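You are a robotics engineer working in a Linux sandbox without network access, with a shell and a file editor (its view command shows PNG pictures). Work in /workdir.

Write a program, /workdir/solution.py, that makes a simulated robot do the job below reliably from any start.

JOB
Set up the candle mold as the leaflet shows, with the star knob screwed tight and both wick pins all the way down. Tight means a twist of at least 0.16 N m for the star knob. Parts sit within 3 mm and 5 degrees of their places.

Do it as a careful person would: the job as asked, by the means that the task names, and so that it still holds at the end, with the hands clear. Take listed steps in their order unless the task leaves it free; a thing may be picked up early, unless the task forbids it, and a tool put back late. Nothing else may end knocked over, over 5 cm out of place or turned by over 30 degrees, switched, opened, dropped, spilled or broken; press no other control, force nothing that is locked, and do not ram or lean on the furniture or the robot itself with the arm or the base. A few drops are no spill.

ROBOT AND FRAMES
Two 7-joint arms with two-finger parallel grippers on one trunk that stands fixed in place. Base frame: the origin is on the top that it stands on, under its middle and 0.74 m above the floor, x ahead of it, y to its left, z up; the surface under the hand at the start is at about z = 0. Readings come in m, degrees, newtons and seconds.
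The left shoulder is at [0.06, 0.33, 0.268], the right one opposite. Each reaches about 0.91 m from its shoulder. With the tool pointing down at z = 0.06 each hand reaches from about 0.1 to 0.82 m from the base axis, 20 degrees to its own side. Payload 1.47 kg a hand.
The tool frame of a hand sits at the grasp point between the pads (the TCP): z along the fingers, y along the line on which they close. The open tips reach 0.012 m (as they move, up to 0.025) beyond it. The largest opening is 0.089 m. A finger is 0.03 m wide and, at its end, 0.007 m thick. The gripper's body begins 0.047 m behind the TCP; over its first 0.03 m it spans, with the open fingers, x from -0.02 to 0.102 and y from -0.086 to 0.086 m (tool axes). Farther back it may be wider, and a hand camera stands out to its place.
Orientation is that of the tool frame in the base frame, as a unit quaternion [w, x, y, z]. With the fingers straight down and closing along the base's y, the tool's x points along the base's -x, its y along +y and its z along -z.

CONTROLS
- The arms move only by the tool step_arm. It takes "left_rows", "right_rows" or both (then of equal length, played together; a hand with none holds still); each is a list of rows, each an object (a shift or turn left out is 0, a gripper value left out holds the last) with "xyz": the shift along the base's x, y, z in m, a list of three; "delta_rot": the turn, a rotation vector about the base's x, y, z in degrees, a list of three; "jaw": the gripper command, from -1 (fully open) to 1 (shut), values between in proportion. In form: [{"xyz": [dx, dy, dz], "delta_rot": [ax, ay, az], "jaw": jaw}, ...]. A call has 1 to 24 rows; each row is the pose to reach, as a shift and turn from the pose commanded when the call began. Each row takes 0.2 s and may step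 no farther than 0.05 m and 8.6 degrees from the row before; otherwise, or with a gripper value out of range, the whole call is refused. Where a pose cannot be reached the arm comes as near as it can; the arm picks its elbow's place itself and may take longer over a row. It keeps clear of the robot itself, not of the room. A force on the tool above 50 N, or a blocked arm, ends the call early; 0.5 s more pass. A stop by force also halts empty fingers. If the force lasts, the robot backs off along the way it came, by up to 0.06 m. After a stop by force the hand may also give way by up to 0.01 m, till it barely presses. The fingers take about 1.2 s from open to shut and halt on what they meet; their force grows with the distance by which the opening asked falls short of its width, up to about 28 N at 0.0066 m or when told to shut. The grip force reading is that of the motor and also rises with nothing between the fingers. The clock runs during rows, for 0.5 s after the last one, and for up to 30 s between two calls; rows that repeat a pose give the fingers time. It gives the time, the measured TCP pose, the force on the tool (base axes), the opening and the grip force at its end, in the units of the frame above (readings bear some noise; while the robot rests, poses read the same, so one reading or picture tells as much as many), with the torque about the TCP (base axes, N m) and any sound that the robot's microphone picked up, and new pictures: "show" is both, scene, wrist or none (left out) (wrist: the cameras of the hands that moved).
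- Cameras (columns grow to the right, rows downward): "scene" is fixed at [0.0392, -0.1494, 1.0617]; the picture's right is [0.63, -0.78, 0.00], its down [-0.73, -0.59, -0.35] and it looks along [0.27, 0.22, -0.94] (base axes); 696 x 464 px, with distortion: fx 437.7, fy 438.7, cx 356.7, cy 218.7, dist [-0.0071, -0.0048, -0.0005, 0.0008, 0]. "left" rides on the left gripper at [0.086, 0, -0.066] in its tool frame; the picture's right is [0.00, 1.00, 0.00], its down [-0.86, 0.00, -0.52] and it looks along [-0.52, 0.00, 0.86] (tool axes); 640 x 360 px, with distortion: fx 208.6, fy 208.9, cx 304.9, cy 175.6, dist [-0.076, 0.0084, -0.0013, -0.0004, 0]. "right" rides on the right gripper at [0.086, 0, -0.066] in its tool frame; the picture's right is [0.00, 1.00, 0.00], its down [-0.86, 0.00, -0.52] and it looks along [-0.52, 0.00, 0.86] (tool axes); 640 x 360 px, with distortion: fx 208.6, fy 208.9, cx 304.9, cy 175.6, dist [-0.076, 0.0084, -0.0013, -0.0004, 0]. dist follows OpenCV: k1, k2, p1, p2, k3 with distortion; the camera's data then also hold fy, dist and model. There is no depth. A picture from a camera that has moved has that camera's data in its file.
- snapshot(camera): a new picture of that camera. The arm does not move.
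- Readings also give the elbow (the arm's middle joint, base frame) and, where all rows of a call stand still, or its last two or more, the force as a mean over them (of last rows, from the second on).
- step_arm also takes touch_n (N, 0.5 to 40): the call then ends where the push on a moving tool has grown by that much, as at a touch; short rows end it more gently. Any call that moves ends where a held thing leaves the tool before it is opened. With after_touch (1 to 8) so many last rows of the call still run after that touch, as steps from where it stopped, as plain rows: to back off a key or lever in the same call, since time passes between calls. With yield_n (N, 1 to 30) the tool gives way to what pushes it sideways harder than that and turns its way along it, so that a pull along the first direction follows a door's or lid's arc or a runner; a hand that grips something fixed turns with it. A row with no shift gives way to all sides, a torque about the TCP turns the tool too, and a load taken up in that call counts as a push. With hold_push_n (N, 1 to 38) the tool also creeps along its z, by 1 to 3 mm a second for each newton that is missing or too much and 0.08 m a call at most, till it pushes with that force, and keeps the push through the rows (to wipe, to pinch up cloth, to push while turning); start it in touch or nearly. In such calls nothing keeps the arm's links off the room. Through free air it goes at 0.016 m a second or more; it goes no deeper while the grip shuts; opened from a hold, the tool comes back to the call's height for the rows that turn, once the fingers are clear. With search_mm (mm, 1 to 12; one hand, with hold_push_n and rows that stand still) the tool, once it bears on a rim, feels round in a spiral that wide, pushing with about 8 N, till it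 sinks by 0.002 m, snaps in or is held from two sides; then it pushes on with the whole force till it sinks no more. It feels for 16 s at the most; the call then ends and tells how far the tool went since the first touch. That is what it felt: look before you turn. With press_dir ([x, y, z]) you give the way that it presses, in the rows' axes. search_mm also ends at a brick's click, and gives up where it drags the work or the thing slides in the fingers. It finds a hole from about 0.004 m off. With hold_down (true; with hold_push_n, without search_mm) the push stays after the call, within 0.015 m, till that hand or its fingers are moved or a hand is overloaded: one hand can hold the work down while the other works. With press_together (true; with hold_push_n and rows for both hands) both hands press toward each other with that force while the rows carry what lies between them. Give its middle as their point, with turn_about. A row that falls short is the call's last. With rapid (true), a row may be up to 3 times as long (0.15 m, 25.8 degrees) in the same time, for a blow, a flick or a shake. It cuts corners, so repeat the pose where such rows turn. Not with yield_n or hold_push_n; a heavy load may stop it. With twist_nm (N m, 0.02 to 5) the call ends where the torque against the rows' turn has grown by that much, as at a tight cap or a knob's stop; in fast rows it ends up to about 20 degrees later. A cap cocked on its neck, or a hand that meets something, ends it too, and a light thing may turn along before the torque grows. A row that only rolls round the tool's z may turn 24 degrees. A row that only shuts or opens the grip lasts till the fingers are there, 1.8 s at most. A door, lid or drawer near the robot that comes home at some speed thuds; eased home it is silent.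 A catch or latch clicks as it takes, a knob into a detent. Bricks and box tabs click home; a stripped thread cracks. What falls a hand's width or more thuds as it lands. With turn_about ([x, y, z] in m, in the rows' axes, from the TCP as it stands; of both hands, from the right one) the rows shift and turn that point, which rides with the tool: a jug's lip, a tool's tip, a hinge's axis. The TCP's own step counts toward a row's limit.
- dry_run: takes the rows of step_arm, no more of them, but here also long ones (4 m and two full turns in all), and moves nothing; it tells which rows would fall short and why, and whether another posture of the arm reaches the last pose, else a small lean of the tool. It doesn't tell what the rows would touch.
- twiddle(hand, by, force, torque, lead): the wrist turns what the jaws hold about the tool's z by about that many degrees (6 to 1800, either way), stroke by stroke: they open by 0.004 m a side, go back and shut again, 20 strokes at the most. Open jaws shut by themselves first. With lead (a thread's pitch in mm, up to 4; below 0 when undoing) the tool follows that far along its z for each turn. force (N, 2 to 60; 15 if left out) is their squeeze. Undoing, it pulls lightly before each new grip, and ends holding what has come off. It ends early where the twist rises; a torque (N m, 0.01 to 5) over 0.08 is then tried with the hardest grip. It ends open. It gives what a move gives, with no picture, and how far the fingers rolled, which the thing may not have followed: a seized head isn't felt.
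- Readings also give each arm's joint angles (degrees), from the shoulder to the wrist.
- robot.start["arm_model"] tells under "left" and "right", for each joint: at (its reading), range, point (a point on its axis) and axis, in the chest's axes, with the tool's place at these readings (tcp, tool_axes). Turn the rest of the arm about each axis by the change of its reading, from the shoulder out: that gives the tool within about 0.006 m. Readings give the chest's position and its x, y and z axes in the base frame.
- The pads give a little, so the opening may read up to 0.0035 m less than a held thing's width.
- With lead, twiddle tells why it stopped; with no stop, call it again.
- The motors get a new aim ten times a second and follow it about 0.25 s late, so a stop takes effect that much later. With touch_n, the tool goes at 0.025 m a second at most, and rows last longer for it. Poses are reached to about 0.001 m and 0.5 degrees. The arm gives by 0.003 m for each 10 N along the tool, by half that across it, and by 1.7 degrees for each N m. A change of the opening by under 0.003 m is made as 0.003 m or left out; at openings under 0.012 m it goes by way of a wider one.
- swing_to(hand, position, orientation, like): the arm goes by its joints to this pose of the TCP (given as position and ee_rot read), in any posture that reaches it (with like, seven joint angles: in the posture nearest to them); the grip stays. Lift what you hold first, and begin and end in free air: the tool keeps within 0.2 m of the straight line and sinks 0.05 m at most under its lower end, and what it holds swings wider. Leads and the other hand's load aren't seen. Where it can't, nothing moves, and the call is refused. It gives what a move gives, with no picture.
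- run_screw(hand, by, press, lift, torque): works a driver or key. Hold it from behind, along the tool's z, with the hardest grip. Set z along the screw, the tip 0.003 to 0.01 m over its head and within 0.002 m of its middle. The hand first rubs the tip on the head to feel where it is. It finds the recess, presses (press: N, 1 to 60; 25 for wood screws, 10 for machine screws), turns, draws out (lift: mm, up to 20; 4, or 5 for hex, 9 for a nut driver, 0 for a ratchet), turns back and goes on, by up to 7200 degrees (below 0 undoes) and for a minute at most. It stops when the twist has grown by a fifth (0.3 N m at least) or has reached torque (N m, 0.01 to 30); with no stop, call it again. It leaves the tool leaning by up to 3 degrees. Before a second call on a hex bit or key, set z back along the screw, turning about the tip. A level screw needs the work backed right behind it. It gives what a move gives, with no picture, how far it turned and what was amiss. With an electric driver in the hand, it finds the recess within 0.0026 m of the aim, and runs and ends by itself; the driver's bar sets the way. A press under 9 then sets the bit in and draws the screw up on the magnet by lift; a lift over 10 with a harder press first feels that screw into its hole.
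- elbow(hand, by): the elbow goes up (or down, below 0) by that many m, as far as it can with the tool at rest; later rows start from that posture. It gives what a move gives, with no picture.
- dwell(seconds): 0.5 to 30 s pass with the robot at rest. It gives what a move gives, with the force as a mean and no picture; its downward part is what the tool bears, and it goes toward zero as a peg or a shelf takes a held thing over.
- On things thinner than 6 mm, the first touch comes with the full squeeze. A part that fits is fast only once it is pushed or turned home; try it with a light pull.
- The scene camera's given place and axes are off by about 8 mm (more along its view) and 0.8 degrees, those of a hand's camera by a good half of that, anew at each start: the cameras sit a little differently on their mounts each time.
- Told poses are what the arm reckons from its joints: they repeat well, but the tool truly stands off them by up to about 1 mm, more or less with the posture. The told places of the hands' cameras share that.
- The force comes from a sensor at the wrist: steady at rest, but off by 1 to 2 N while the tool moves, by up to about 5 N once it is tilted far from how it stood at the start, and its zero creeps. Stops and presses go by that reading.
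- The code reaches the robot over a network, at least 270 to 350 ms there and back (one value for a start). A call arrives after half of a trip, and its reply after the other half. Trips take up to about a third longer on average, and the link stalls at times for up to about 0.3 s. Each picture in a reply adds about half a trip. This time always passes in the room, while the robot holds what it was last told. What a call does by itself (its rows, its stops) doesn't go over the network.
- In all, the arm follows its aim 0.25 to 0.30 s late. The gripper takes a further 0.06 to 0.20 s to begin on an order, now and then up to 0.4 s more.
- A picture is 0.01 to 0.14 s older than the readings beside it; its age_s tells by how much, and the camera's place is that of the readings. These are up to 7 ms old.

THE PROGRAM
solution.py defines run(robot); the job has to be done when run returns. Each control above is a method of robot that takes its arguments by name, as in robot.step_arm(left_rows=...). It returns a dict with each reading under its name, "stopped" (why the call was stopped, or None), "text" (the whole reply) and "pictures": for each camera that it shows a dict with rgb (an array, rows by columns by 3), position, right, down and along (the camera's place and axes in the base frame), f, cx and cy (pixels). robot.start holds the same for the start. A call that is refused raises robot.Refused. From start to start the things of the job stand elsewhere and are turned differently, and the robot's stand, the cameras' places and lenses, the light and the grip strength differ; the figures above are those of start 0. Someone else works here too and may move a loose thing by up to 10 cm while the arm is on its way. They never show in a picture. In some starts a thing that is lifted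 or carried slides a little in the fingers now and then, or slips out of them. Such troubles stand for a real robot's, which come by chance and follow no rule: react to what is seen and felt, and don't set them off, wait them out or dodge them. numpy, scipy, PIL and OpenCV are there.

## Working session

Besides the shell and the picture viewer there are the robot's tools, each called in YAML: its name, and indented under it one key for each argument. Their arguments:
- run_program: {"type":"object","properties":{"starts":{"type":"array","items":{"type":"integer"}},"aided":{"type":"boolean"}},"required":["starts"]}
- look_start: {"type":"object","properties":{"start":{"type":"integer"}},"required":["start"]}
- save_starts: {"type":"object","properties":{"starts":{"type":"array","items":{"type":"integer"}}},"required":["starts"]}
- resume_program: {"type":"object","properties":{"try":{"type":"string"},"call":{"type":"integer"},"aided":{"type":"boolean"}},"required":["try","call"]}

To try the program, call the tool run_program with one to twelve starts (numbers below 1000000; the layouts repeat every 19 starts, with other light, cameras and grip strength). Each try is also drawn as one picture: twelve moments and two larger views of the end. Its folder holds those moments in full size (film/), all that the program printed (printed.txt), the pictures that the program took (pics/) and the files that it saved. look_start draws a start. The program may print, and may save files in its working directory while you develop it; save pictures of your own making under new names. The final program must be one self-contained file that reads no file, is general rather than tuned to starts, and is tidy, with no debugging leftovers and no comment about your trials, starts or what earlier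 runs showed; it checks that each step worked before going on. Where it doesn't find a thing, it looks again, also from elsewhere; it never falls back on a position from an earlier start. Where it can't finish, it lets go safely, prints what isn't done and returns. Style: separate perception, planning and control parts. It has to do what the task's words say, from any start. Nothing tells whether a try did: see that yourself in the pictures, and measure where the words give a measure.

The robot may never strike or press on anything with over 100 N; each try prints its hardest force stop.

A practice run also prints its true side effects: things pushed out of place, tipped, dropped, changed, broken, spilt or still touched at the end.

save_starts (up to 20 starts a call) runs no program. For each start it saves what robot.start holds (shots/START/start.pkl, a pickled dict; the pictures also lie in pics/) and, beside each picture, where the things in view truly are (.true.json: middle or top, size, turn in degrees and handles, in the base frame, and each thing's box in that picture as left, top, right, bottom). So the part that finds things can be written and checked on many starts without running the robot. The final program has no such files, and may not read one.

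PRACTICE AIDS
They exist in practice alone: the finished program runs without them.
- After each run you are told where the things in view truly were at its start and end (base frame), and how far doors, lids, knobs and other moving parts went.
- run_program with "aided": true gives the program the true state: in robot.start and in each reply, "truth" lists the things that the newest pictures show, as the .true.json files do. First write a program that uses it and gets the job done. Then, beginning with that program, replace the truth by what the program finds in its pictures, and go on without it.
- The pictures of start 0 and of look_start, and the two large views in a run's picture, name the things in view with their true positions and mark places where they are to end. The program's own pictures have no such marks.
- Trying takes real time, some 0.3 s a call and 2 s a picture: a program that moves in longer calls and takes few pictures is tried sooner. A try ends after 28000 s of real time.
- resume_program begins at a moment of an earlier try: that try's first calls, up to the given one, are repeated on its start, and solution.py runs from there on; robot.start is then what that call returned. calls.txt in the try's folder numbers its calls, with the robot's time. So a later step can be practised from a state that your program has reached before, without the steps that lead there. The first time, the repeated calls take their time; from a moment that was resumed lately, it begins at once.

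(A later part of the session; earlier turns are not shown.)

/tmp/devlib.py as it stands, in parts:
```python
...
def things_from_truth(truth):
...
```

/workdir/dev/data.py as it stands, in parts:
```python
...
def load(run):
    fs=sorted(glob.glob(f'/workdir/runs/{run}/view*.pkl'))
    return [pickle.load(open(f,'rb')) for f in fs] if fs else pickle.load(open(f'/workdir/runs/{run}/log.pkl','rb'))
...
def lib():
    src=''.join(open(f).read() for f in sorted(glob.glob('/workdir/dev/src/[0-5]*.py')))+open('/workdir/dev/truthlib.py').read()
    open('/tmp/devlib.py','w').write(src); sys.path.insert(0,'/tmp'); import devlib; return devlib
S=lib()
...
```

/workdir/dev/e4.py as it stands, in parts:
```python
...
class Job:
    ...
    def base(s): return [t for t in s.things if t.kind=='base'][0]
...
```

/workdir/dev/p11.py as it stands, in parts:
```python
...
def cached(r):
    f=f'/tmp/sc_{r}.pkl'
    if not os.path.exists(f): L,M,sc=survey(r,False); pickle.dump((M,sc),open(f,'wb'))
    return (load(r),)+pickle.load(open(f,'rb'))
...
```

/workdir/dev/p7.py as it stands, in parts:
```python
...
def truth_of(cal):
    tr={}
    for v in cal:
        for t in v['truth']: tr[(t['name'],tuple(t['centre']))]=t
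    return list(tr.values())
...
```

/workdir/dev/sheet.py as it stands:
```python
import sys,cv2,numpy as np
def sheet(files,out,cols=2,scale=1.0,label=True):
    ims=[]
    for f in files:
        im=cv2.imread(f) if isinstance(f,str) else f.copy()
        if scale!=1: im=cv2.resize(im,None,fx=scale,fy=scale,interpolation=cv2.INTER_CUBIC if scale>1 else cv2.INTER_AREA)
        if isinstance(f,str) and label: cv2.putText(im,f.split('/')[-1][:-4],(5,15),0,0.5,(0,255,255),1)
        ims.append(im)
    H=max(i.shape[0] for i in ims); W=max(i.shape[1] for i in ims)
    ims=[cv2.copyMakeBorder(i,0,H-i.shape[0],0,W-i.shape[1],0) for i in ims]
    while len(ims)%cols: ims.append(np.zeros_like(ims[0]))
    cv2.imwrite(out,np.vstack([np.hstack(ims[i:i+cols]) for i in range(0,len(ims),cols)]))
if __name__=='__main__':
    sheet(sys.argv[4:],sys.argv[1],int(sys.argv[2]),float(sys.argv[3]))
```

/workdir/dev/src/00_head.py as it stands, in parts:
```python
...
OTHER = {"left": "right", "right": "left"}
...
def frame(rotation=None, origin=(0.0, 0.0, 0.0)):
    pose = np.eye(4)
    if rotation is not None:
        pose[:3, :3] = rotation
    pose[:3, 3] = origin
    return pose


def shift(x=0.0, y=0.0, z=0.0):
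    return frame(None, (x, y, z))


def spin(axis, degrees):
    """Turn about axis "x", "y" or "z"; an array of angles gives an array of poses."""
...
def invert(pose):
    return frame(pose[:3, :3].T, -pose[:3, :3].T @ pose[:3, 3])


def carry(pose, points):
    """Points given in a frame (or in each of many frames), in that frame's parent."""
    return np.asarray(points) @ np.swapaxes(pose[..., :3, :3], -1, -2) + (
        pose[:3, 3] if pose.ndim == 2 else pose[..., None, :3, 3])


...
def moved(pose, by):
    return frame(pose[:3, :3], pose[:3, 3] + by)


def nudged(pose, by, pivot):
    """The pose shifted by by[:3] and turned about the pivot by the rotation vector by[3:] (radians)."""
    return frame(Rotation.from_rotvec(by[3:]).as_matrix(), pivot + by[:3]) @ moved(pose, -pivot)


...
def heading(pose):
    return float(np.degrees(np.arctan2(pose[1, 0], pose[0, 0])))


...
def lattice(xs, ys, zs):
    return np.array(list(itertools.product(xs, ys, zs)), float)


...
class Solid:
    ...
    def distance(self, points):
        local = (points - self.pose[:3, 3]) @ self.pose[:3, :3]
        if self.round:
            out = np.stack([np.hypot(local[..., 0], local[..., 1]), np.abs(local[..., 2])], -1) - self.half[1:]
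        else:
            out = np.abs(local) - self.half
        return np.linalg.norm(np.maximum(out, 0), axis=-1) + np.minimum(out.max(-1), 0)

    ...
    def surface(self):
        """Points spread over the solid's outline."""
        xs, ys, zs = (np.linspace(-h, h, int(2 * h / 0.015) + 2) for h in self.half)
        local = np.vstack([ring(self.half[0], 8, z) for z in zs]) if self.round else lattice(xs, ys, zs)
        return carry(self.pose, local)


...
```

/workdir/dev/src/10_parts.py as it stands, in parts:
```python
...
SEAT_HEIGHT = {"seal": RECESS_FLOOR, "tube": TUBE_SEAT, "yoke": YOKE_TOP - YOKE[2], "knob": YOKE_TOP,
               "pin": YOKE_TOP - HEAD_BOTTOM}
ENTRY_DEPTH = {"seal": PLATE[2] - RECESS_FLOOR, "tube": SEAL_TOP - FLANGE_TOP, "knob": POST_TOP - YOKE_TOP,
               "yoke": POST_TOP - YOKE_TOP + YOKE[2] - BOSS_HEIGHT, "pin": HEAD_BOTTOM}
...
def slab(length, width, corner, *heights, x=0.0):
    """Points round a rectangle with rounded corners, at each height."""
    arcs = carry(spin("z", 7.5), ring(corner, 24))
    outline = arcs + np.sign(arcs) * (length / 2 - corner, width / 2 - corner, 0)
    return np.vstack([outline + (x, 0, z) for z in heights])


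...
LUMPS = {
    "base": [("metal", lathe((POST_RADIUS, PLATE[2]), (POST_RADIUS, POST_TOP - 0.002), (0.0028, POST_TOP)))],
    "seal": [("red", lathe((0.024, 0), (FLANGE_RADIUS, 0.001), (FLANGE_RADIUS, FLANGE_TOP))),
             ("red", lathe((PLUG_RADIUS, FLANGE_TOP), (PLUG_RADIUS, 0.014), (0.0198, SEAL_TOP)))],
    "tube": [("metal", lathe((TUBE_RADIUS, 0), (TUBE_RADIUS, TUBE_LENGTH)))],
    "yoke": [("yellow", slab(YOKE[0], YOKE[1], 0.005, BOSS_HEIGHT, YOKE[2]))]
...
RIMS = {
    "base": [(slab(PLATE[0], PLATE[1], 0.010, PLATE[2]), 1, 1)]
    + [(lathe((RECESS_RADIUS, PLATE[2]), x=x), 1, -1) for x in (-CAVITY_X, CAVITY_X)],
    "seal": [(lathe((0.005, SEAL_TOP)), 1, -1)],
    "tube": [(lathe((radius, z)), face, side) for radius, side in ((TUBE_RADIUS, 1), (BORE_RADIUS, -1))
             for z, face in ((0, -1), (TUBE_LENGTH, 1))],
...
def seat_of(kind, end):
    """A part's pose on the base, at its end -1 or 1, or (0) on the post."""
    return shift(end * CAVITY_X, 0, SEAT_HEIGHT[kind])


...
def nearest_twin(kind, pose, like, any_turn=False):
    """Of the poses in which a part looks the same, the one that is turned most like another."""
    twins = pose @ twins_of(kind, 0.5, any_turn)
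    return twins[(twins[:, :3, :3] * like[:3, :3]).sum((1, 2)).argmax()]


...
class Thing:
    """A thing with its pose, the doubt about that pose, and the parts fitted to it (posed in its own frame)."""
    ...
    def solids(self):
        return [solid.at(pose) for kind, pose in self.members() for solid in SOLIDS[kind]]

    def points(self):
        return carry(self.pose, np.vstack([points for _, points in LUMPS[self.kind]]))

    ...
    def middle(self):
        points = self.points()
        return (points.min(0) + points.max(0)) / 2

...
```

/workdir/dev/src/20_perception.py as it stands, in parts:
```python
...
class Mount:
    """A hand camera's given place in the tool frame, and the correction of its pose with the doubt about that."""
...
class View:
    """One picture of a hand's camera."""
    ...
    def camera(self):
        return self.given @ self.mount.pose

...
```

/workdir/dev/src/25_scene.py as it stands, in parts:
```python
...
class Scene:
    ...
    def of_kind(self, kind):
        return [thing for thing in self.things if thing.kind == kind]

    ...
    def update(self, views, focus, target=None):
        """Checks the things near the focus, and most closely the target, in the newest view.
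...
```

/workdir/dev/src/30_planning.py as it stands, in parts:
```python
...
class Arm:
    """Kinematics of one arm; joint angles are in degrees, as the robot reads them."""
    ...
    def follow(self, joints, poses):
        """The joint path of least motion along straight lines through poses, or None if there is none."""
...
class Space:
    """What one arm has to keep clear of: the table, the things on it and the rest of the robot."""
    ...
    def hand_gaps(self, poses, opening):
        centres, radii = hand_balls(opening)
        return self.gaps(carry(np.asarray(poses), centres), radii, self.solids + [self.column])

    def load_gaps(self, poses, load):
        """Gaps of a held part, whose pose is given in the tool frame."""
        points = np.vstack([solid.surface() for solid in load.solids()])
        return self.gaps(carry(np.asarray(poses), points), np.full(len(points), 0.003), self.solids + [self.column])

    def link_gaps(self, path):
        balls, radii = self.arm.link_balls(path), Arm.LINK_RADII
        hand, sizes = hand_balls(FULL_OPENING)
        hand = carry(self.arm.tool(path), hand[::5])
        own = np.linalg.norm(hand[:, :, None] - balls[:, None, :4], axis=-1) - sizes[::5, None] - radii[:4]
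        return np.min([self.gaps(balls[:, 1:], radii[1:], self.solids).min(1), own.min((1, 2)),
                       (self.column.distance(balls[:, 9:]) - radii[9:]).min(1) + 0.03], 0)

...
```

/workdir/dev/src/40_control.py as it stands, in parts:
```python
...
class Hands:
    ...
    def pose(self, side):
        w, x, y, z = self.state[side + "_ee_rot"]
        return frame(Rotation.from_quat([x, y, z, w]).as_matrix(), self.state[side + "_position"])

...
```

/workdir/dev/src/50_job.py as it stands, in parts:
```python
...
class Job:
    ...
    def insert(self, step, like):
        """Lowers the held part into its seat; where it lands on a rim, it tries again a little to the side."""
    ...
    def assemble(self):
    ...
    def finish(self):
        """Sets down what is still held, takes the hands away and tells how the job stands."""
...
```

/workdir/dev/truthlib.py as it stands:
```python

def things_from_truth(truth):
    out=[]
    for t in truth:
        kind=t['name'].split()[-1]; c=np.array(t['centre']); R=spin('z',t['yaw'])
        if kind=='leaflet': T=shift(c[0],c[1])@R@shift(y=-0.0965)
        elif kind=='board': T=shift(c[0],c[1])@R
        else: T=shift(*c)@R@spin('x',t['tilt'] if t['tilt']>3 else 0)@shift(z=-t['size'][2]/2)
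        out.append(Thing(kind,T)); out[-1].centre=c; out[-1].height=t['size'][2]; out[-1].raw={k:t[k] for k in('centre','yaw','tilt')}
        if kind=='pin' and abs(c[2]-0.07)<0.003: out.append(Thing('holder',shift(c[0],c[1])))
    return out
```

```bash
cd /workdir/dev; rm -f /tmp/sc_*; cat > p14.py <<'E'
from p11 import *
for r in RUNS:
    L,M,sc=cached(r); tr=truth_of([v for v in L if v['tag'] in('survey','cal')])
    for t in tr:
        if t['tilt']>5:
            k=t['name'].split()[-1]; u=min(sc.of_kind(k),key=lambda u:np.linalg.norm(u.middle-t['centre'])); z=u.pose[:3,2]
            print(r,k,t['centre'],'yaw',t['yaw'],'tilt',t['tilt'],'| axis heading %.0f tilt %.0f'%(np.degrees(np.arctan2(z[1],z[0])),u.tilt))
    print(r,'table',sc.outline.min(0)[0].round(2),sc.outline.max(0)[0].round(2),len(sc.bare_spots))
E
python3 p14.py
```

```text
009_start19 tube [0.382, -0.258, 0.025] yaw 7.0 tilt 90 | axis heading 97 tilt 89
009_start19 table [ 0.  -0.5] [0.68 0.66] 696
009_start21 table [ 0.  -0.4] [1.   0.38] 766
009_start22 tube [0.811, -0.157, 0.024] yaw -129.0 tilt 90 | axis heading 141 tilt 89
009_start22 table [ 0.  -0.4] [1.   0.38] 737
009_start23 tube [0.846, 0.093, 0.025] yaw -48.0 tilt 90 | axis heading 42 tilt 91
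009_start23 table [ 0.  -0.4] [1.   0.38] 718
009_start27 seal [0.163, -0.13, 0.018] yaw 144.0 tilt 24 | axis heading 178 tilt 23
009_start27 tube [0.377, -0.259, 0.024] yaw -147.0 tilt 90 | axis heading 123 tilt 89
009_start27 table [ 0.  -0.5] [0.68 0.66] 565
009_start29 seal [0.363, -0.201, 0.016] yaw 103.0 tilt 17 | axis heading -2 tilt 16
009_start29 tube [0.246, -0.267, 0.024] yaw -179.0 tilt 90 | axis heading 91 tilt 88
009_start29 table [ 0.   -0.49] [0.68 0.66] 719
009_start32 knob [0.822, 0.026, 0.014] yaw 127.0 tilt 54 | axis heading -10 tilt 50
009_start32 table [ 0.  -0.4] [1.   0.38] 732
009_start35 seal [0.297, 0.144, 0.015] yaw 101.0 tilt 17 | axis heading 87 tilt 16
009_start35 table [ 0.   -0.38] [1.  0.4] 741
009_start37 knob [0.377, -0.106, 0.016] yaw 104.0 tilt 90 | axis heading 23 tilt 80
009_start37 table [ 0.  -0.5] [0.68 0.66] 694
```

```bash
cd /workdir/dev; cat > mock1.py <<'E'
"""Offline closed-loop mock: kinematics, crude contacts, flat renderer. usage: mock1.py start[:trouble] ..."""
import sys,pickle,json,time,glob,cv2,numpy as np
sys.path.insert(0,'/workdir/dev')
from data import S
from scipy.spatial.transform import Rotation
TILT={(8,'seal'):178,(10,'seal'):-2,(13,'knob'):-10,(16,'seal'):87,(18,'knob'):23}
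def all_truth(st):
    d={}
    for k in (st%19,st%19+19):
      for f in glob.glob(f'/workdir/shots/{k}/pics/*.true.json'):
        for x in json.load(open(f))['things']: d[(x['name'],tuple(np.round(x['centre'],2)))]=x
    return list(d.values())
PAINT=dict(metal=(150,150,150),red=(190,40,35),yellow=(235,200,70),slate=(55,57,65),blue=(40,110,210),pale=(225,225,222)); PAINT['not mat']=(165,140,115)
class Mock:
    class Refused(Exception): pass
    def __init__(s,st,trouble='',seed=0):
        s.rng=np.random.default_rng(st+1000*seed); s.trouble=trouble
        s.start=pickle.load(open(f'/workdir/shots/{st}/start.pkl','rb')); s.things=[]
        for t in S.things_from_truth(all_truth(st)):
            if any(u.kind==t.kind and np.linalg.norm(u.middle-t.middle)<0.02 for u in s.things): continue
            if t.kind in('seal','knob') and t.tilt>3:
                h=TILT.get((st%19,t.kind))
                if h is None:
                    b=min([u for u in S.things_from_truth(all_truth(st)) if u.kind=='board'],key=lambda u:np.linalg.norm(u.middle-t.centre)); d=t.centre-b.middle; h=np.degrees(np.arctan2(d[1],d[0])); h=90*round(h/90)
                t.pose=S.shift(*t.centre)@S.spin('z',h)@S.spin('y',t.raw['tilt'])@S.spin('z',30)@S.shift(z=-t.height/2)
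            s.things.append(t)
        s.base=[t for t in s.things if t.kind=='base'][0]; s.base.pose=S.moved(s.base.pose,(0,0,-s.base.pose[2,3]))
        s.table=(-0.1,0.65,-0.5,0.7) if s.base.pose[0,3]<0.35 else (-0.1,1.05,-0.39,0.38)
        s.arms={h:S.Arm(h,s.start) for h in S.SIDES}; s.q={h:np.array(s.start[h+'_joint angles']) for h in S.SIDES}; s.op={h:0.0889 for h in S.SIDES}
        s.mount={h:S.Mount(np.array([0.086,0,-0.066]),S.nudged(np.eye(4),s.rng.normal(size=6)*np.r_[[0.004]*3,[0.007]*3],np.zeros(3))) for h in S.SIDES}
        s.held={}; s.t=0; s.force=0; s.twist=0; s.knob=None; s.seated=[]; s.pics=0; s.carried=0; s.log=[]; s.side='left'
        s.start.update(s.out()); s.start['pictures']={h:s.picture(h,False) for h in S.SIDES}
    def tool(s,h): return s.arms[h].tool(s.q[h])
    def out(s,stopped=None):
        o=dict(stopped=stopped,time_s=round(s.t,1),text='')
        for h in S.SIDES:
            T=s.tool(h); x,y,z,w=Rotation.from_matrix(T[:3,:3]).as_quat()
            o.update({h+'_position':T[:3,3].round(4).tolist(),h+'_ee_rot':[w,x,y,z],h+'_joint angles':s.q[h].round(1).tolist(),h+'_opening':s.op[h],h+'_contact_force':[0,0,s.force],h+'_ft_torque':[0,0,s.twist]})
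        return o
    def picture(s,h,draw=True):
        T=s.tool(h); R=T[:3,:3]@np.array([[0,1,0],[-0.8572,0,-0.515],[-0.515,0,0.8572]]).T
        p=dict(position=S.carry(T,[0.086,0,-0.066]),right=R[:,0],down=R[:,1],along=R[:,2],f=208.6,fy=208.6,cx=305.,cy=176.,dist=[0]*5,rgb=np.zeros((360,640,3),np.uint8))
        if not draw: return p
        V=S.View(p,s.mount[h],T,s.op[h]); im=np.zeros((1080,1920,3),np.uint8); im[:]=(140,105,75); C=S.invert(V.camera); eye=V.camera[:3,3]
        def fill(P,col):
            L=S.carry(C,P)
            if L[:,2].max()<0.02: return
            if L[:,2].min()<0.02:
                a=L[L[:,2]>=0.02][:,None]; b=L[L[:,2]<0.02][None]; L=np.vstack([a[:,0],(a+(b-a)*((a[...,2:]-0.02)/(a[...,2:]-b[...,2:]))).reshape(-1,3)])
            u=((L[:,:2]/L[:,2:]*208.6+(305,176))+0.5)*3-0.5
            cv2.fillConvexPoly(im,np.int32(np.round(cv2.convexHull(np.float32(u))*16)),col,8,4)
        fill(S.lattice(s.table[:2],s.table[2:],(0,)),(70,113,108)); items=[]
        for t in s.things:
            if t.kind in('board','base'):
                if t.kind=='board': fill(t.points(),PAINT['not mat']); continue
                fill(S.carry(t.pose,S.slab(0.17,0.076,0.01,0,0.012)),(120,120,120)); fill(S.carry(t.pose,S.RIMS['base'][0][0]),(225,225,228))
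                for r in S.RIMS['base'][1:]: fill(S.carry(t.pose,r[0]),(175,175,178))
            for i,(paint,l) in enumerate(S.LUMPS[t.kind]):
                P=S.carry(t.pose,l); lv=1 if t.kind=='seal' and t in s.seated else 0
                items.append((np.linalg.norm(P.mean(0)-eye)+lv-0.2*(t.kind in('yoke','knob','pin') and P[:,2].mean()>0.1)-0.1*(t.kind in('knob','pin') and P[:,2].mean()>0.118),P,PAINT[paint],t if i==len(S.LUMPS[t.kind])-1 or t.kind=='yoke' else None))
        for so in V.hand: items.append((np.linalg.norm(so.pose[:3,3]-eye)-0.3,so.surface(),(35,35,35),None))
        for _,P,col,t in sorted(items,key=lambda x:-x[0]):
            fill(P,col)
            if t and t.kind!='base':
                for rim,face,side in S.RIMS.get(t.kind,[]):
                    R_=S.carry(t.pose,rim)
                    if face*t.pose[:3,2]@(eye-R_.mean(0))>0: fill(R_,(240,240,240) if side>0 else (25,22,22))
        im=cv2.GaussianBlur(cv2.resize(im,(640,360),interpolation=cv2.INTER_AREA),(0,0),0.6)
        p['rgb']=np.uint8(np.clip(im+s.rng.normal(size=im.shape)*2,0,255)); s.pics+=1; s.last=p['rgb']
        return p
    def snapshot(s,camera): s.t+=0.5; return dict(pictures={camera:s.picture(camera)},stopped=None)
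    def sync(s):
        for h,(t,pl) in s.held.items():
            if t is not s.knob: t.pose=s.tool(h)@pl
    def check(s,h,path,what):
        held=s.held.get(h); T=s.arms[h].tool(path)
        near=[t for t in s.things if not(held and t is held[0])]
        sp=S.Space(s.arms[h],[x for t in near for x in t.solids()],s.arms[S.OTHER[h]],s.q[S.OTHER[h]]); sp.other_radii=sp.other_radii-0.06
        g=min(sp.hand_gaps(T,s.op[h]).min()+0.002,sp.link_gaps(path).min()+0.01)
        if held and what=='swing': g=min(g,sp.load_gaps(T,S.Thing(held[0].kind,held[1])).min()+0.003)
        if g<-0.0025: print(f'   !! collision {what} {h} {g*1000:.1f} mm at t={s.t:.0f}')
    def events(s,h,goal):
        kind,_,what=s.trouble.partition('.')
        if h in s.held and s.held[h][0].kind==kind and what.startswith('drop'):
            t,_=s.held.pop(h); s.op[h]=0; s.trouble=''; att=what[4:] or '0'
            R=S.spin('z',s.rng.uniform(0,360))@(S.spin('x',float(att)) if kind=='yoke' else S.spin('y',float(att))@S.spin('z',30))
            for _ in range(200):
                p=t.middle*(1,1,0)+s.rng.normal(size=3)*(0.08,0.08,0); u=S.Thing(kind,R); u.pose=S.moved(R,p-u.middle*(1,1,0)-(0,0,u.points()[:,2].min()))
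                if all(x.distance(u.points()).min()>0.005 for o in s.things if o is not t for x in o.solids()) and s.table[2]+0.08<p[1]<s.table[3]-0.08 and 0.2<p[0]<s.table[1]-0.08: break
            t.pose=u.pose; print('   [dropped at',p.round(2),']'); return 'the thing left the hand'
        if h in s.held and s.held[h][0].kind==kind and what=='slide':
            t,pl=s.held[h]; s.held[h]=(t,S.invert(s.tool(h))@S.moved(t.pose,(0,0,-0.004))); s.trouble=''; print('   [slid]')
        if what=='move':
            for t in s.things:
                if t.kind==kind and t not in s.seated and np.linalg.norm((t.middle-goal)[:2])<0.06 and goal[2]<0.3 and (kind!='base' or h in s.held):
                    for _ in range(200):
                        a=s.rng.uniform(0,6.3); d=s.rng.uniform(0.03,0.1); N=S.nudged(np.eye(4),np.array([d*np.cos(a),d*np.sin(a),0,0,0,s.rng.normal()*0.3]),t.middle*(1,1,0)); u=S.Thing(kind,N@t.pose)
                        if kind!='base': u.pose[2,3]-=u.points()[:,2].min()
                        P=np.vstack([x.surface() for x in u.solids()])
                        if all(x.distance(P).min()>0.005 for o in s.things if o is not t and o not in s.seated for x in o.solids()) and u.middle[0]>0.17:
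                            t.pose=u.pose
                            for o in s.seated if kind=='base' else (): o.pose=N@o.pose
                            print('   [moved by %.0f mm]'%(d*1000)); break
                    s.trouble=''; break
    def swing_to(s,hand,position,orientation,like):
        path=np.linspace(s.q[hand],like,20); s.check(hand,path,'swing'); s.t+=1.5+np.abs(path[0]-path[-1]).max()/60
        s.q[hand]=np.array(like); s.sync(); st=s.events(hand,np.array(position)); s.sync(); return s.out(st)
    def floor(s,t):
        """lowest height for the held thing's lowest point"""
        P=t.points(); low=P[P[:,2]<P[:,2].min()+0.001].mean(0); end=t.pose[:3,3] if t.tilt<90 else S.carry(t.pose,[0,0,S.TUBE_LENGTH]); loc=S.carry(S.invert(s.base.pose),end)
        if abs(loc[0])<0.085 and abs(loc[1])<0.038:
            e=np.hypot(abs(loc[0])-(0 if t.kind in('yoke','knob') else 0.045),loc[1]); s.err=e; ok=e<{'tube':0.002,'seal':0.002}.get(t.kind,0.0013)
            return S.SEAT_HEIGHT[t.kind]+(0 if ok and t.kind!='knob' else S.ENTRY_DEPTH[t.kind]),ok
        return 0.0,False
    def goto(s,h,poses):
        path=s.arms[h].follow(s.q[h],poses)
        if path is None:
            lo,hi=s.arms[h].low.copy(),s.arms[h].high.copy(); s.arms[h].low=lo-5; s.arms[h].high=hi+5; path=s.arms[h].follow(s.q[h],poses); s.arms[h].low,s.arms[h].high=lo,hi
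        if path is None: print('   !! fell short',h,s.t); return
        s.check(h,path,'move'); s.q[h]=path[-1]; s.sync()
    def step_arm(s,**k):
        st=None; s.force=0; s.twist=0
        for h in S.SIDES:
            rows=k.get(h+'_rows')
            if rows is None: continue
            assert 1<=len(rows)<=24,len(rows)
            X=np.array([[0]*6]+[list(r.get('xyz',[0,0,0]))+list(r.get('delta_rot',[0,0,0])) for r in rows],float); d=np.diff(X,axis=0); T=s.tool(h)
            assert np.linalg.norm(d[:,:3],axis=1).max()<=0.05 and (np.linalg.norm(d[:,3:],axis=1).max()<=8.6 or np.abs(np.cross(d[:,3:],T[:3,2])).max()<0.01 and np.abs(d[:,3:]).max()<=24)
            s.t+=0.9+0.2*len(rows)
            ps=[S.frame(Rotation.from_rotvec(x[3:],degrees=True).as_matrix()@T[:3,:3],T[:3,3]+x[:3]) for x in X[1:]]
            held=s.held.get(h)
            if 'hold_push_n' in k and not X[:,3:].any(): ps=[S.moved(T,(0,0,-0.01))]
            if held and held[0] is s.knob:
                if X[-1,2]>0 and not X[-1,3:].any(): s.force=-3; continue
                if s.tight and 'twist_nm' in k: s.twist=0.23; st='twist'; continue
            elif held and ps[-1][2,3]<T[2,3]:
                u=S.Thing(held[0].kind,ps[-1]@held[1]); f,ok=s.floor(u); over=f-u.points()[:,2].min()
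                if over>0:
                    if 'touch_n' not in k and 'hold_push_n' not in k: print('   !! rammed',over)
                    ps=[S.moved(ps[-1],(0,0,over))]; st='touch'; s.log.append(f'{held[0].kind[:2]}{s.err*1000:.1f}') if f>0 and 'touch_n' in k else 0
            if held and held[0].kind=='knob' and s.knob is None and 'hold_push_n' in k and X[-1,3:].any() and s.floor(held[0])[1]: s.knob=held[0]; s.tight=False
            if 'jaw' in rows[-1]:
                s.t+=1; want=(1-rows[-1]['jaw'])/2*0.0889
                if want>s.op[h]:
                    s.op[h]=want
                    if held:
                        t=s.held.pop(h)[0]; f,ok=s.floor(t); t.pose=S.moved(t.pose,(0,0,(f-t.points()[:,2].min()) if t is not s.knob else 0))
                        if ok and t not in s.seated:
                            loc=S.invert(s.base.pose)@t.pose; t.pose=s.base.pose@S.nearest_twin(t.kind,S.seat_of(t.kind,0 if t.kind in('yoke','knob') else np.sign(loc[0,3])),loc,t.kind=='knob'); s.seated.append(t)
                        elif not ok and t.tilt<(60 if t.kind=='seal' else 25): t.pose=S.shift(*t.pose[:2,3],f)@S.spin('z',S.heading(t.pose))
                        elif not ok: print('   [left tilted %.0f]'%t.tilt)
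                elif not held:
                    old=s.op[h]; s.op[h]=want; best=None
                    for t in s.things if want==0 else ():
                        if t.kind in S.SEAT_HEIGHT:
                            P=S.lattice(np.linspace(-0.015,0.015,7),np.arange(-old/2,old/2,0.0005),(0.006,0.012,0.018)); ins=np.min([x.distance(S.carry(T,P)) for x in t.solids()],0)<0
                            if ins.any(): best=(t,P[ins,1].min(),P[ins,1].max())
                    if best:
                        t,a,b=best; s.op[h]=b-a if t.kind!='knob' else 0.032; s.held[h]=(t,S.shift(y=-(a+b)/2)@S.invert(T)@t.pose); s.sync()
                        if t in s.seated and t is not s.knob: s.seated.remove(t)
            s.goto(h,ps)
        return s.out(st)
    def twiddle(s,hand,by,lead,torque):
        s.t+=110; assert s.knob; T=s.tool(hand); s.held.pop(hand,None); s.op[hand]=0.048; d=s.knob.pose[2,3]-S.SEAT_HEIGHT['knob']
        s.knob.pose=s.base.pose@S.seat_of('knob',0)@S.spin('z',S.heading(T)-S.heading(s.base.pose)); s.goto(hand,[S.moved(T,(0,0,-d))]); s.tight=True
        return s.out('the twist at the wrist rose to the torque asked for')
if __name__=='__main__':
    for a in sys.argv[1:]:
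        st,_,tr=a.partition(':'); m=Mock(int(st),tr); t0=time.time(); print('==',a,flush=True); J=S.Job(m); plans=[]
        take=J.take
        def logged(t): plans.append(f'{t.part.kind[:2]}:{t.take.side[0]}{t.grasp.pitch}({t.cost:.0f})'+'*'*(not t.goal.on_mold)); take(t)
        J.take=logged; J.assemble(); J.finish()
        print('  ',' '.join(plans),'|',' '.join(m.log),f'| seated {len(m.seated)} sim {m.t:.0f} pics {m.pics} cpu {time.time()-t0:.0f}',flush=True); cv2.imwrite('/tmp/last.png',m.last[:,:,::-1])
E
export OMP_NUM_THREADS=1 OPENBLAS_NUM_THREADS=1; timeout 550 python3 mock1.py 7 2>&1 | tail -30
```

```text
== 7
The mold is set up.
   se:l0(3) se:l30(7) tu:r0(1) tu:r-10(2) yo:r0(3) kn:l0(1) pi:r0(1) pi:r0(1) | se0.2 se0.1 tu0.4 tu0.2 yo0.0 kn0.0 pi0.2 pi0.1 | seated 8 sim 465 pics 58 cpu 71
```

```bash
cd /workdir/dev; export OMP_NUM_THREADS=1 OPENBLAS_NUM_THREADS=1; sed -i "s#open('/tmp/devlib.py','w').write(src); sys.path.insert(0,'/tmp'); import devlib; return devlib#import os,types; m=types.ModuleType('devlib'); f='/tmp/devlib%d.py'%os.getpid(); open(f,'w').write(src); sys.modules['devlib']=m; exec(compile(src,f,'exec'),m.__dict__); return m#" data.py
(timeout 570 python3 mock1.py 0 2 4 13 18 8 10 > /tmp/m1.txt 2>&1 &) ; timeout 570 python3 mock1.py 3 9 14 15 16 17 11 > /tmp/m2.txt 2>&1; cat /tmp/m1.txt /tmp/m2.txt | cut -c1-220
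```

```text
== 0
At the knob: no free way was found for the right arm.
At the knob: no free way was found for the right arm.
At the knob: no free way was found for the right arm.
At the knob: no free way was found for the right arm.
At the knob: no free way was found for the right arm.
At the knob: no free way was found for the right arm.
At the knob: no free way was found for the right arm.
At the knob: no free way was found for the right arm.
At the knob: no free way was found for the right arm.
At the knob: no free way was found for the right arm.
Not done: a knob is not fitted, a pin is not fitted, a pin is not fitted, the knob is not tight.
   se:l0(3) se:l40(8) tu:r20(2) tu:r-30(6) yo:r0(3) kn:r0(6) kn:r0(9) kn:r0(12) kn:r0(15) kn:r0(18) kn:r0(21) kn:r0(24) kn:r0(27) kn:r0(30) kn:r0(33) | se0.3 se0.1 tu0.4 tu0.2 yo0.1 | seated 5 sim 227 pics 40 cpu 64
== 2
The mold is set up.
   se:l0(2) se:l10(3) tu:l0(1) tu:r10(1) yo:r0(2) kn:l20(3)* kn:r0(0) pi:r0(1) pi:r0(1) | se0.3 se0.3 tu0.3 tu0.2 yo0.1 kn0.2 pi0.2 pi0.3 | seated 8 sim 480 pics 63 cpu 61
== 4
At the tube: no way was found to take the tube.
At the tube: no way was found to take the tube.
At the tube: no way was found to take the tube.
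At the tube: no way was found to take the tube.
At the tube: no way was found to take the tube.
At the tube: no way was found to take the tube.
At the tube: no way was found to take the tube.
At the tube: no way was found to take the tube.
At the tube: no way was found to take the tube.
At the tube: no way was found to take the tube.
Not done: a tube is not fitted, a yoke is not fitted, a knob is not fitted, a pin is not fitted, a pin is not fitted, the knob is not tight.
   se:r0(2) se:l0(2) tu:l0(0) | se0.2 se0.3 tu0.2 | seated 3 sim 150 pics 28 cpu 71
== 13
At the knob: no way was found to take the knob.
At the knob: no way was found to take the knob.
At the knob: no way was found to take the knob.
At the knob: no way was found to take the knob.
At the knob: no way was found to take the knob.
At the knob: no way was found to take the knob.
At the knob: no way was found to take the knob.
At the knob: no way was found to take the knob.
At the knob: no way was found to take the knob.
At the knob: no way was found to take the knob.
Not done: a knob is not fitted, a pin is not fitted, a pin is not fitted, the knob is not tight.
   se:r0(2) se:l0(2) tu:l0(0) tu:l10(1) yo:l0(3) | se0.2 se0.4 tu0.2 tu0.3 yo0.0 | seated 5 sim 208 pics 40 cpu 55
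== 18
At the seal: things at the base are not as they were.
At the seal: no free way was found for the left arm.
At the seal: no free way was found for the left arm.
At the seal: no free way was found for the left arm.
At the seal: no free way was found for the left arm.
At the seal: no free way was found for the left arm.
At the seal: no free way was found for the left arm.
At the seal: no free way was found for the left arm.
At the seal: no free way was found for the left arm.
At the seal: no free way was found for the left arm.
At the seal: no free way was found for the left arm.
Not done: a seal is not fitted, a tube is not fitted, a tube is not fitted, a yoke is not fitted, a knob is not fitted, a pin is not fitted, a pin is not fitted, the knob is not tight.
   se:l-10(4) se:l0(9) se:l10(11) se:l-10(12) se:l0(12) se:l10(14) se:l-10(15) se:l0(15) se:l10(17) se:l-10(18) se:l0(18) | se0.0 | seated 1 sim 95 pics 19 cpu 54
== 8
At the seal: no free way was found for the left arm.
At the seal: no free way was found for the left arm.
At the seal: no free way was found for the left arm.
At the seal: no free way was found for the left arm.
At the seal: no free way was found for the left arm.
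At the seal: no free way was found for the left arm.
At the seal: no free way was found for the left arm.
At the seal: no free way was found for the left arm.
At the seal: no free way was found for the left arm.
At the seal: no free way was found for the left arm.
   !! collision swing left -59.5 mm at t=107
   !! collision swing left -59.5 mm at t=109
Not done: a seal is not fitted, a tube is not fitted, a tube is not fitted, a yoke is not fitted, a knob is not fitted, a pin is not fitted, a pin is not fitted, the knob is not tight.
   se:l-20(3) se:l0(10) se:l40(12) | se0.1 | seated 1 sim 127 pics 21 cpu 35
== 10
At the knob: no free way was found for the right arm.
At the knob: no free way was found for the right arm.
At the knob: no free way was found for the right arm.
At the knob: no free way was found for the right arm.
At the knob: no free way was found for the right arm.
At the knob: no free way was found for the right arm.
At the knob: no free way was found for the right arm.
At the knob: no free way was found for the right arm.
At the knob: no free way was found for the right arm.
At the knob: no free way was found for the right arm.
Not done: a knob is not fitted, a pin is not fitted, a pin is not fitted, the knob is not tight.
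   se:r10(3) se:r-30(6) tu:r-10(2) tu:r-30(7) yo:r0(3) kn:r0(6) kn:r0(9) kn:r0(12) kn:r0(15) kn:r0(18) kn:r0(21) kn:r0(24) kn:r0(27) kn:r0(30) kn:r0(33) | se0.2 se0.1 tu0.2 tu0.1 yo0.0 | seated 5 sim 222 pics 40 cpu 56
== 3
The mold is set up.
   se:r0(2) se:l0(2) tu:l0(0) tu:r-50(6) yo:r0(3) kn:l0(1) pi:l0(1) pi:l0(1) | se0.4 se0.4 tu0.3 tu0.1 yo0.1 kn0.1 pi0.1 pi0.1 | seated 8 sim 455 pics 58 cpu 52
== 9
   !! fell short right 396.4822819422994
The mold is set up.
   se:r0(2) se:l0(2) tu:l0(1) tu:l30(2) yo:l0(2) kn:l10(1)* kn:r0(1) pi:r0(1) pi:r0(1) | se0.3 se0.4 tu0.1 tu0.3 yo0.0 kn0.2 pi0.1 pi0.2 | seated 8 sim 475 pics 63 cpu 56
== 14
At the pin: no free way was found for the right arm.
The mold is set up.
   se:l0(4) se:l40(8) tu:r-10(2) tu:r-30(6) yo:r0(3) kn:l0(1) pi:r0(1) pi:r0(1) pi:r10(2) | se0.3 se0.2 tu0.2 tu0.1 yo0.0 kn0.0 pi0.2 pi0.1 | seated 8 sim 471 pics 58 cpu 76
== 15
The mold is set up.
   se:l-20(4) se:r-30(7) tu:r20(2) tu:r-30(6) yo:r0(3) kn:l0(1) pi:l0(1) pi:r0(1) | se0.0 se0.2 tu0.3 tu0.1 yo0.1 kn0.0 pi0.1 pi0.2 | seated 8 sim 471 pics 58 cpu 68
== 16
At the seal: no way was found to take the seal.
At the seal: no way was found to take the seal.
At the seal: no way was found to take the seal.
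At the seal: no way was found to take the seal.
At the seal: no way was found to take the seal.
At the seal: no way was found to take the seal.
At the seal: no way was found to take the seal.
At the seal: no way was found to take the seal.
At the seal: no way was found to take the seal.
At the seal: no way was found to take the seal.
Not done: a seal is not fitted, a tube is not fitted, a tube is not fitted, a yoke is not fitted, a knob is not fitted, a pin is not fitted, a pin is not fitted, the knob is not tight.
   se:r10(3) | se0.3 | seated 1 sim 94 pics 27 cpu 195
== 17
   !! fell short right 402.2988264396145
The mold is set up.
   se:r0(2) se:l0(2) tu:l0(0) tu:r-50(7) yo:r0(2) kn:r10(3)* kn:r0(1) pi:r0(1) pi:r0(1) | se0.3 se0.4 tu0.2 tu0.1 yo0.0 kn0.2 pi0.1 pi0.4 | seated 8 sim 479 pics 63 cpu 47
== 11
The mold is set up.
   se:l0(2) se:r0(2) tu:r0(0) tu:r10(1) yo:r0(2) kn:l10(2)* kn:r0(1) pi:r0(1) pi:r0(1) | se0.3 se0.4 tu0.2 tu0.3 yo0.1 kn0.1 pi0.2 pi0.1 | seated 8 sim 484 pics 63 cpu 46
```

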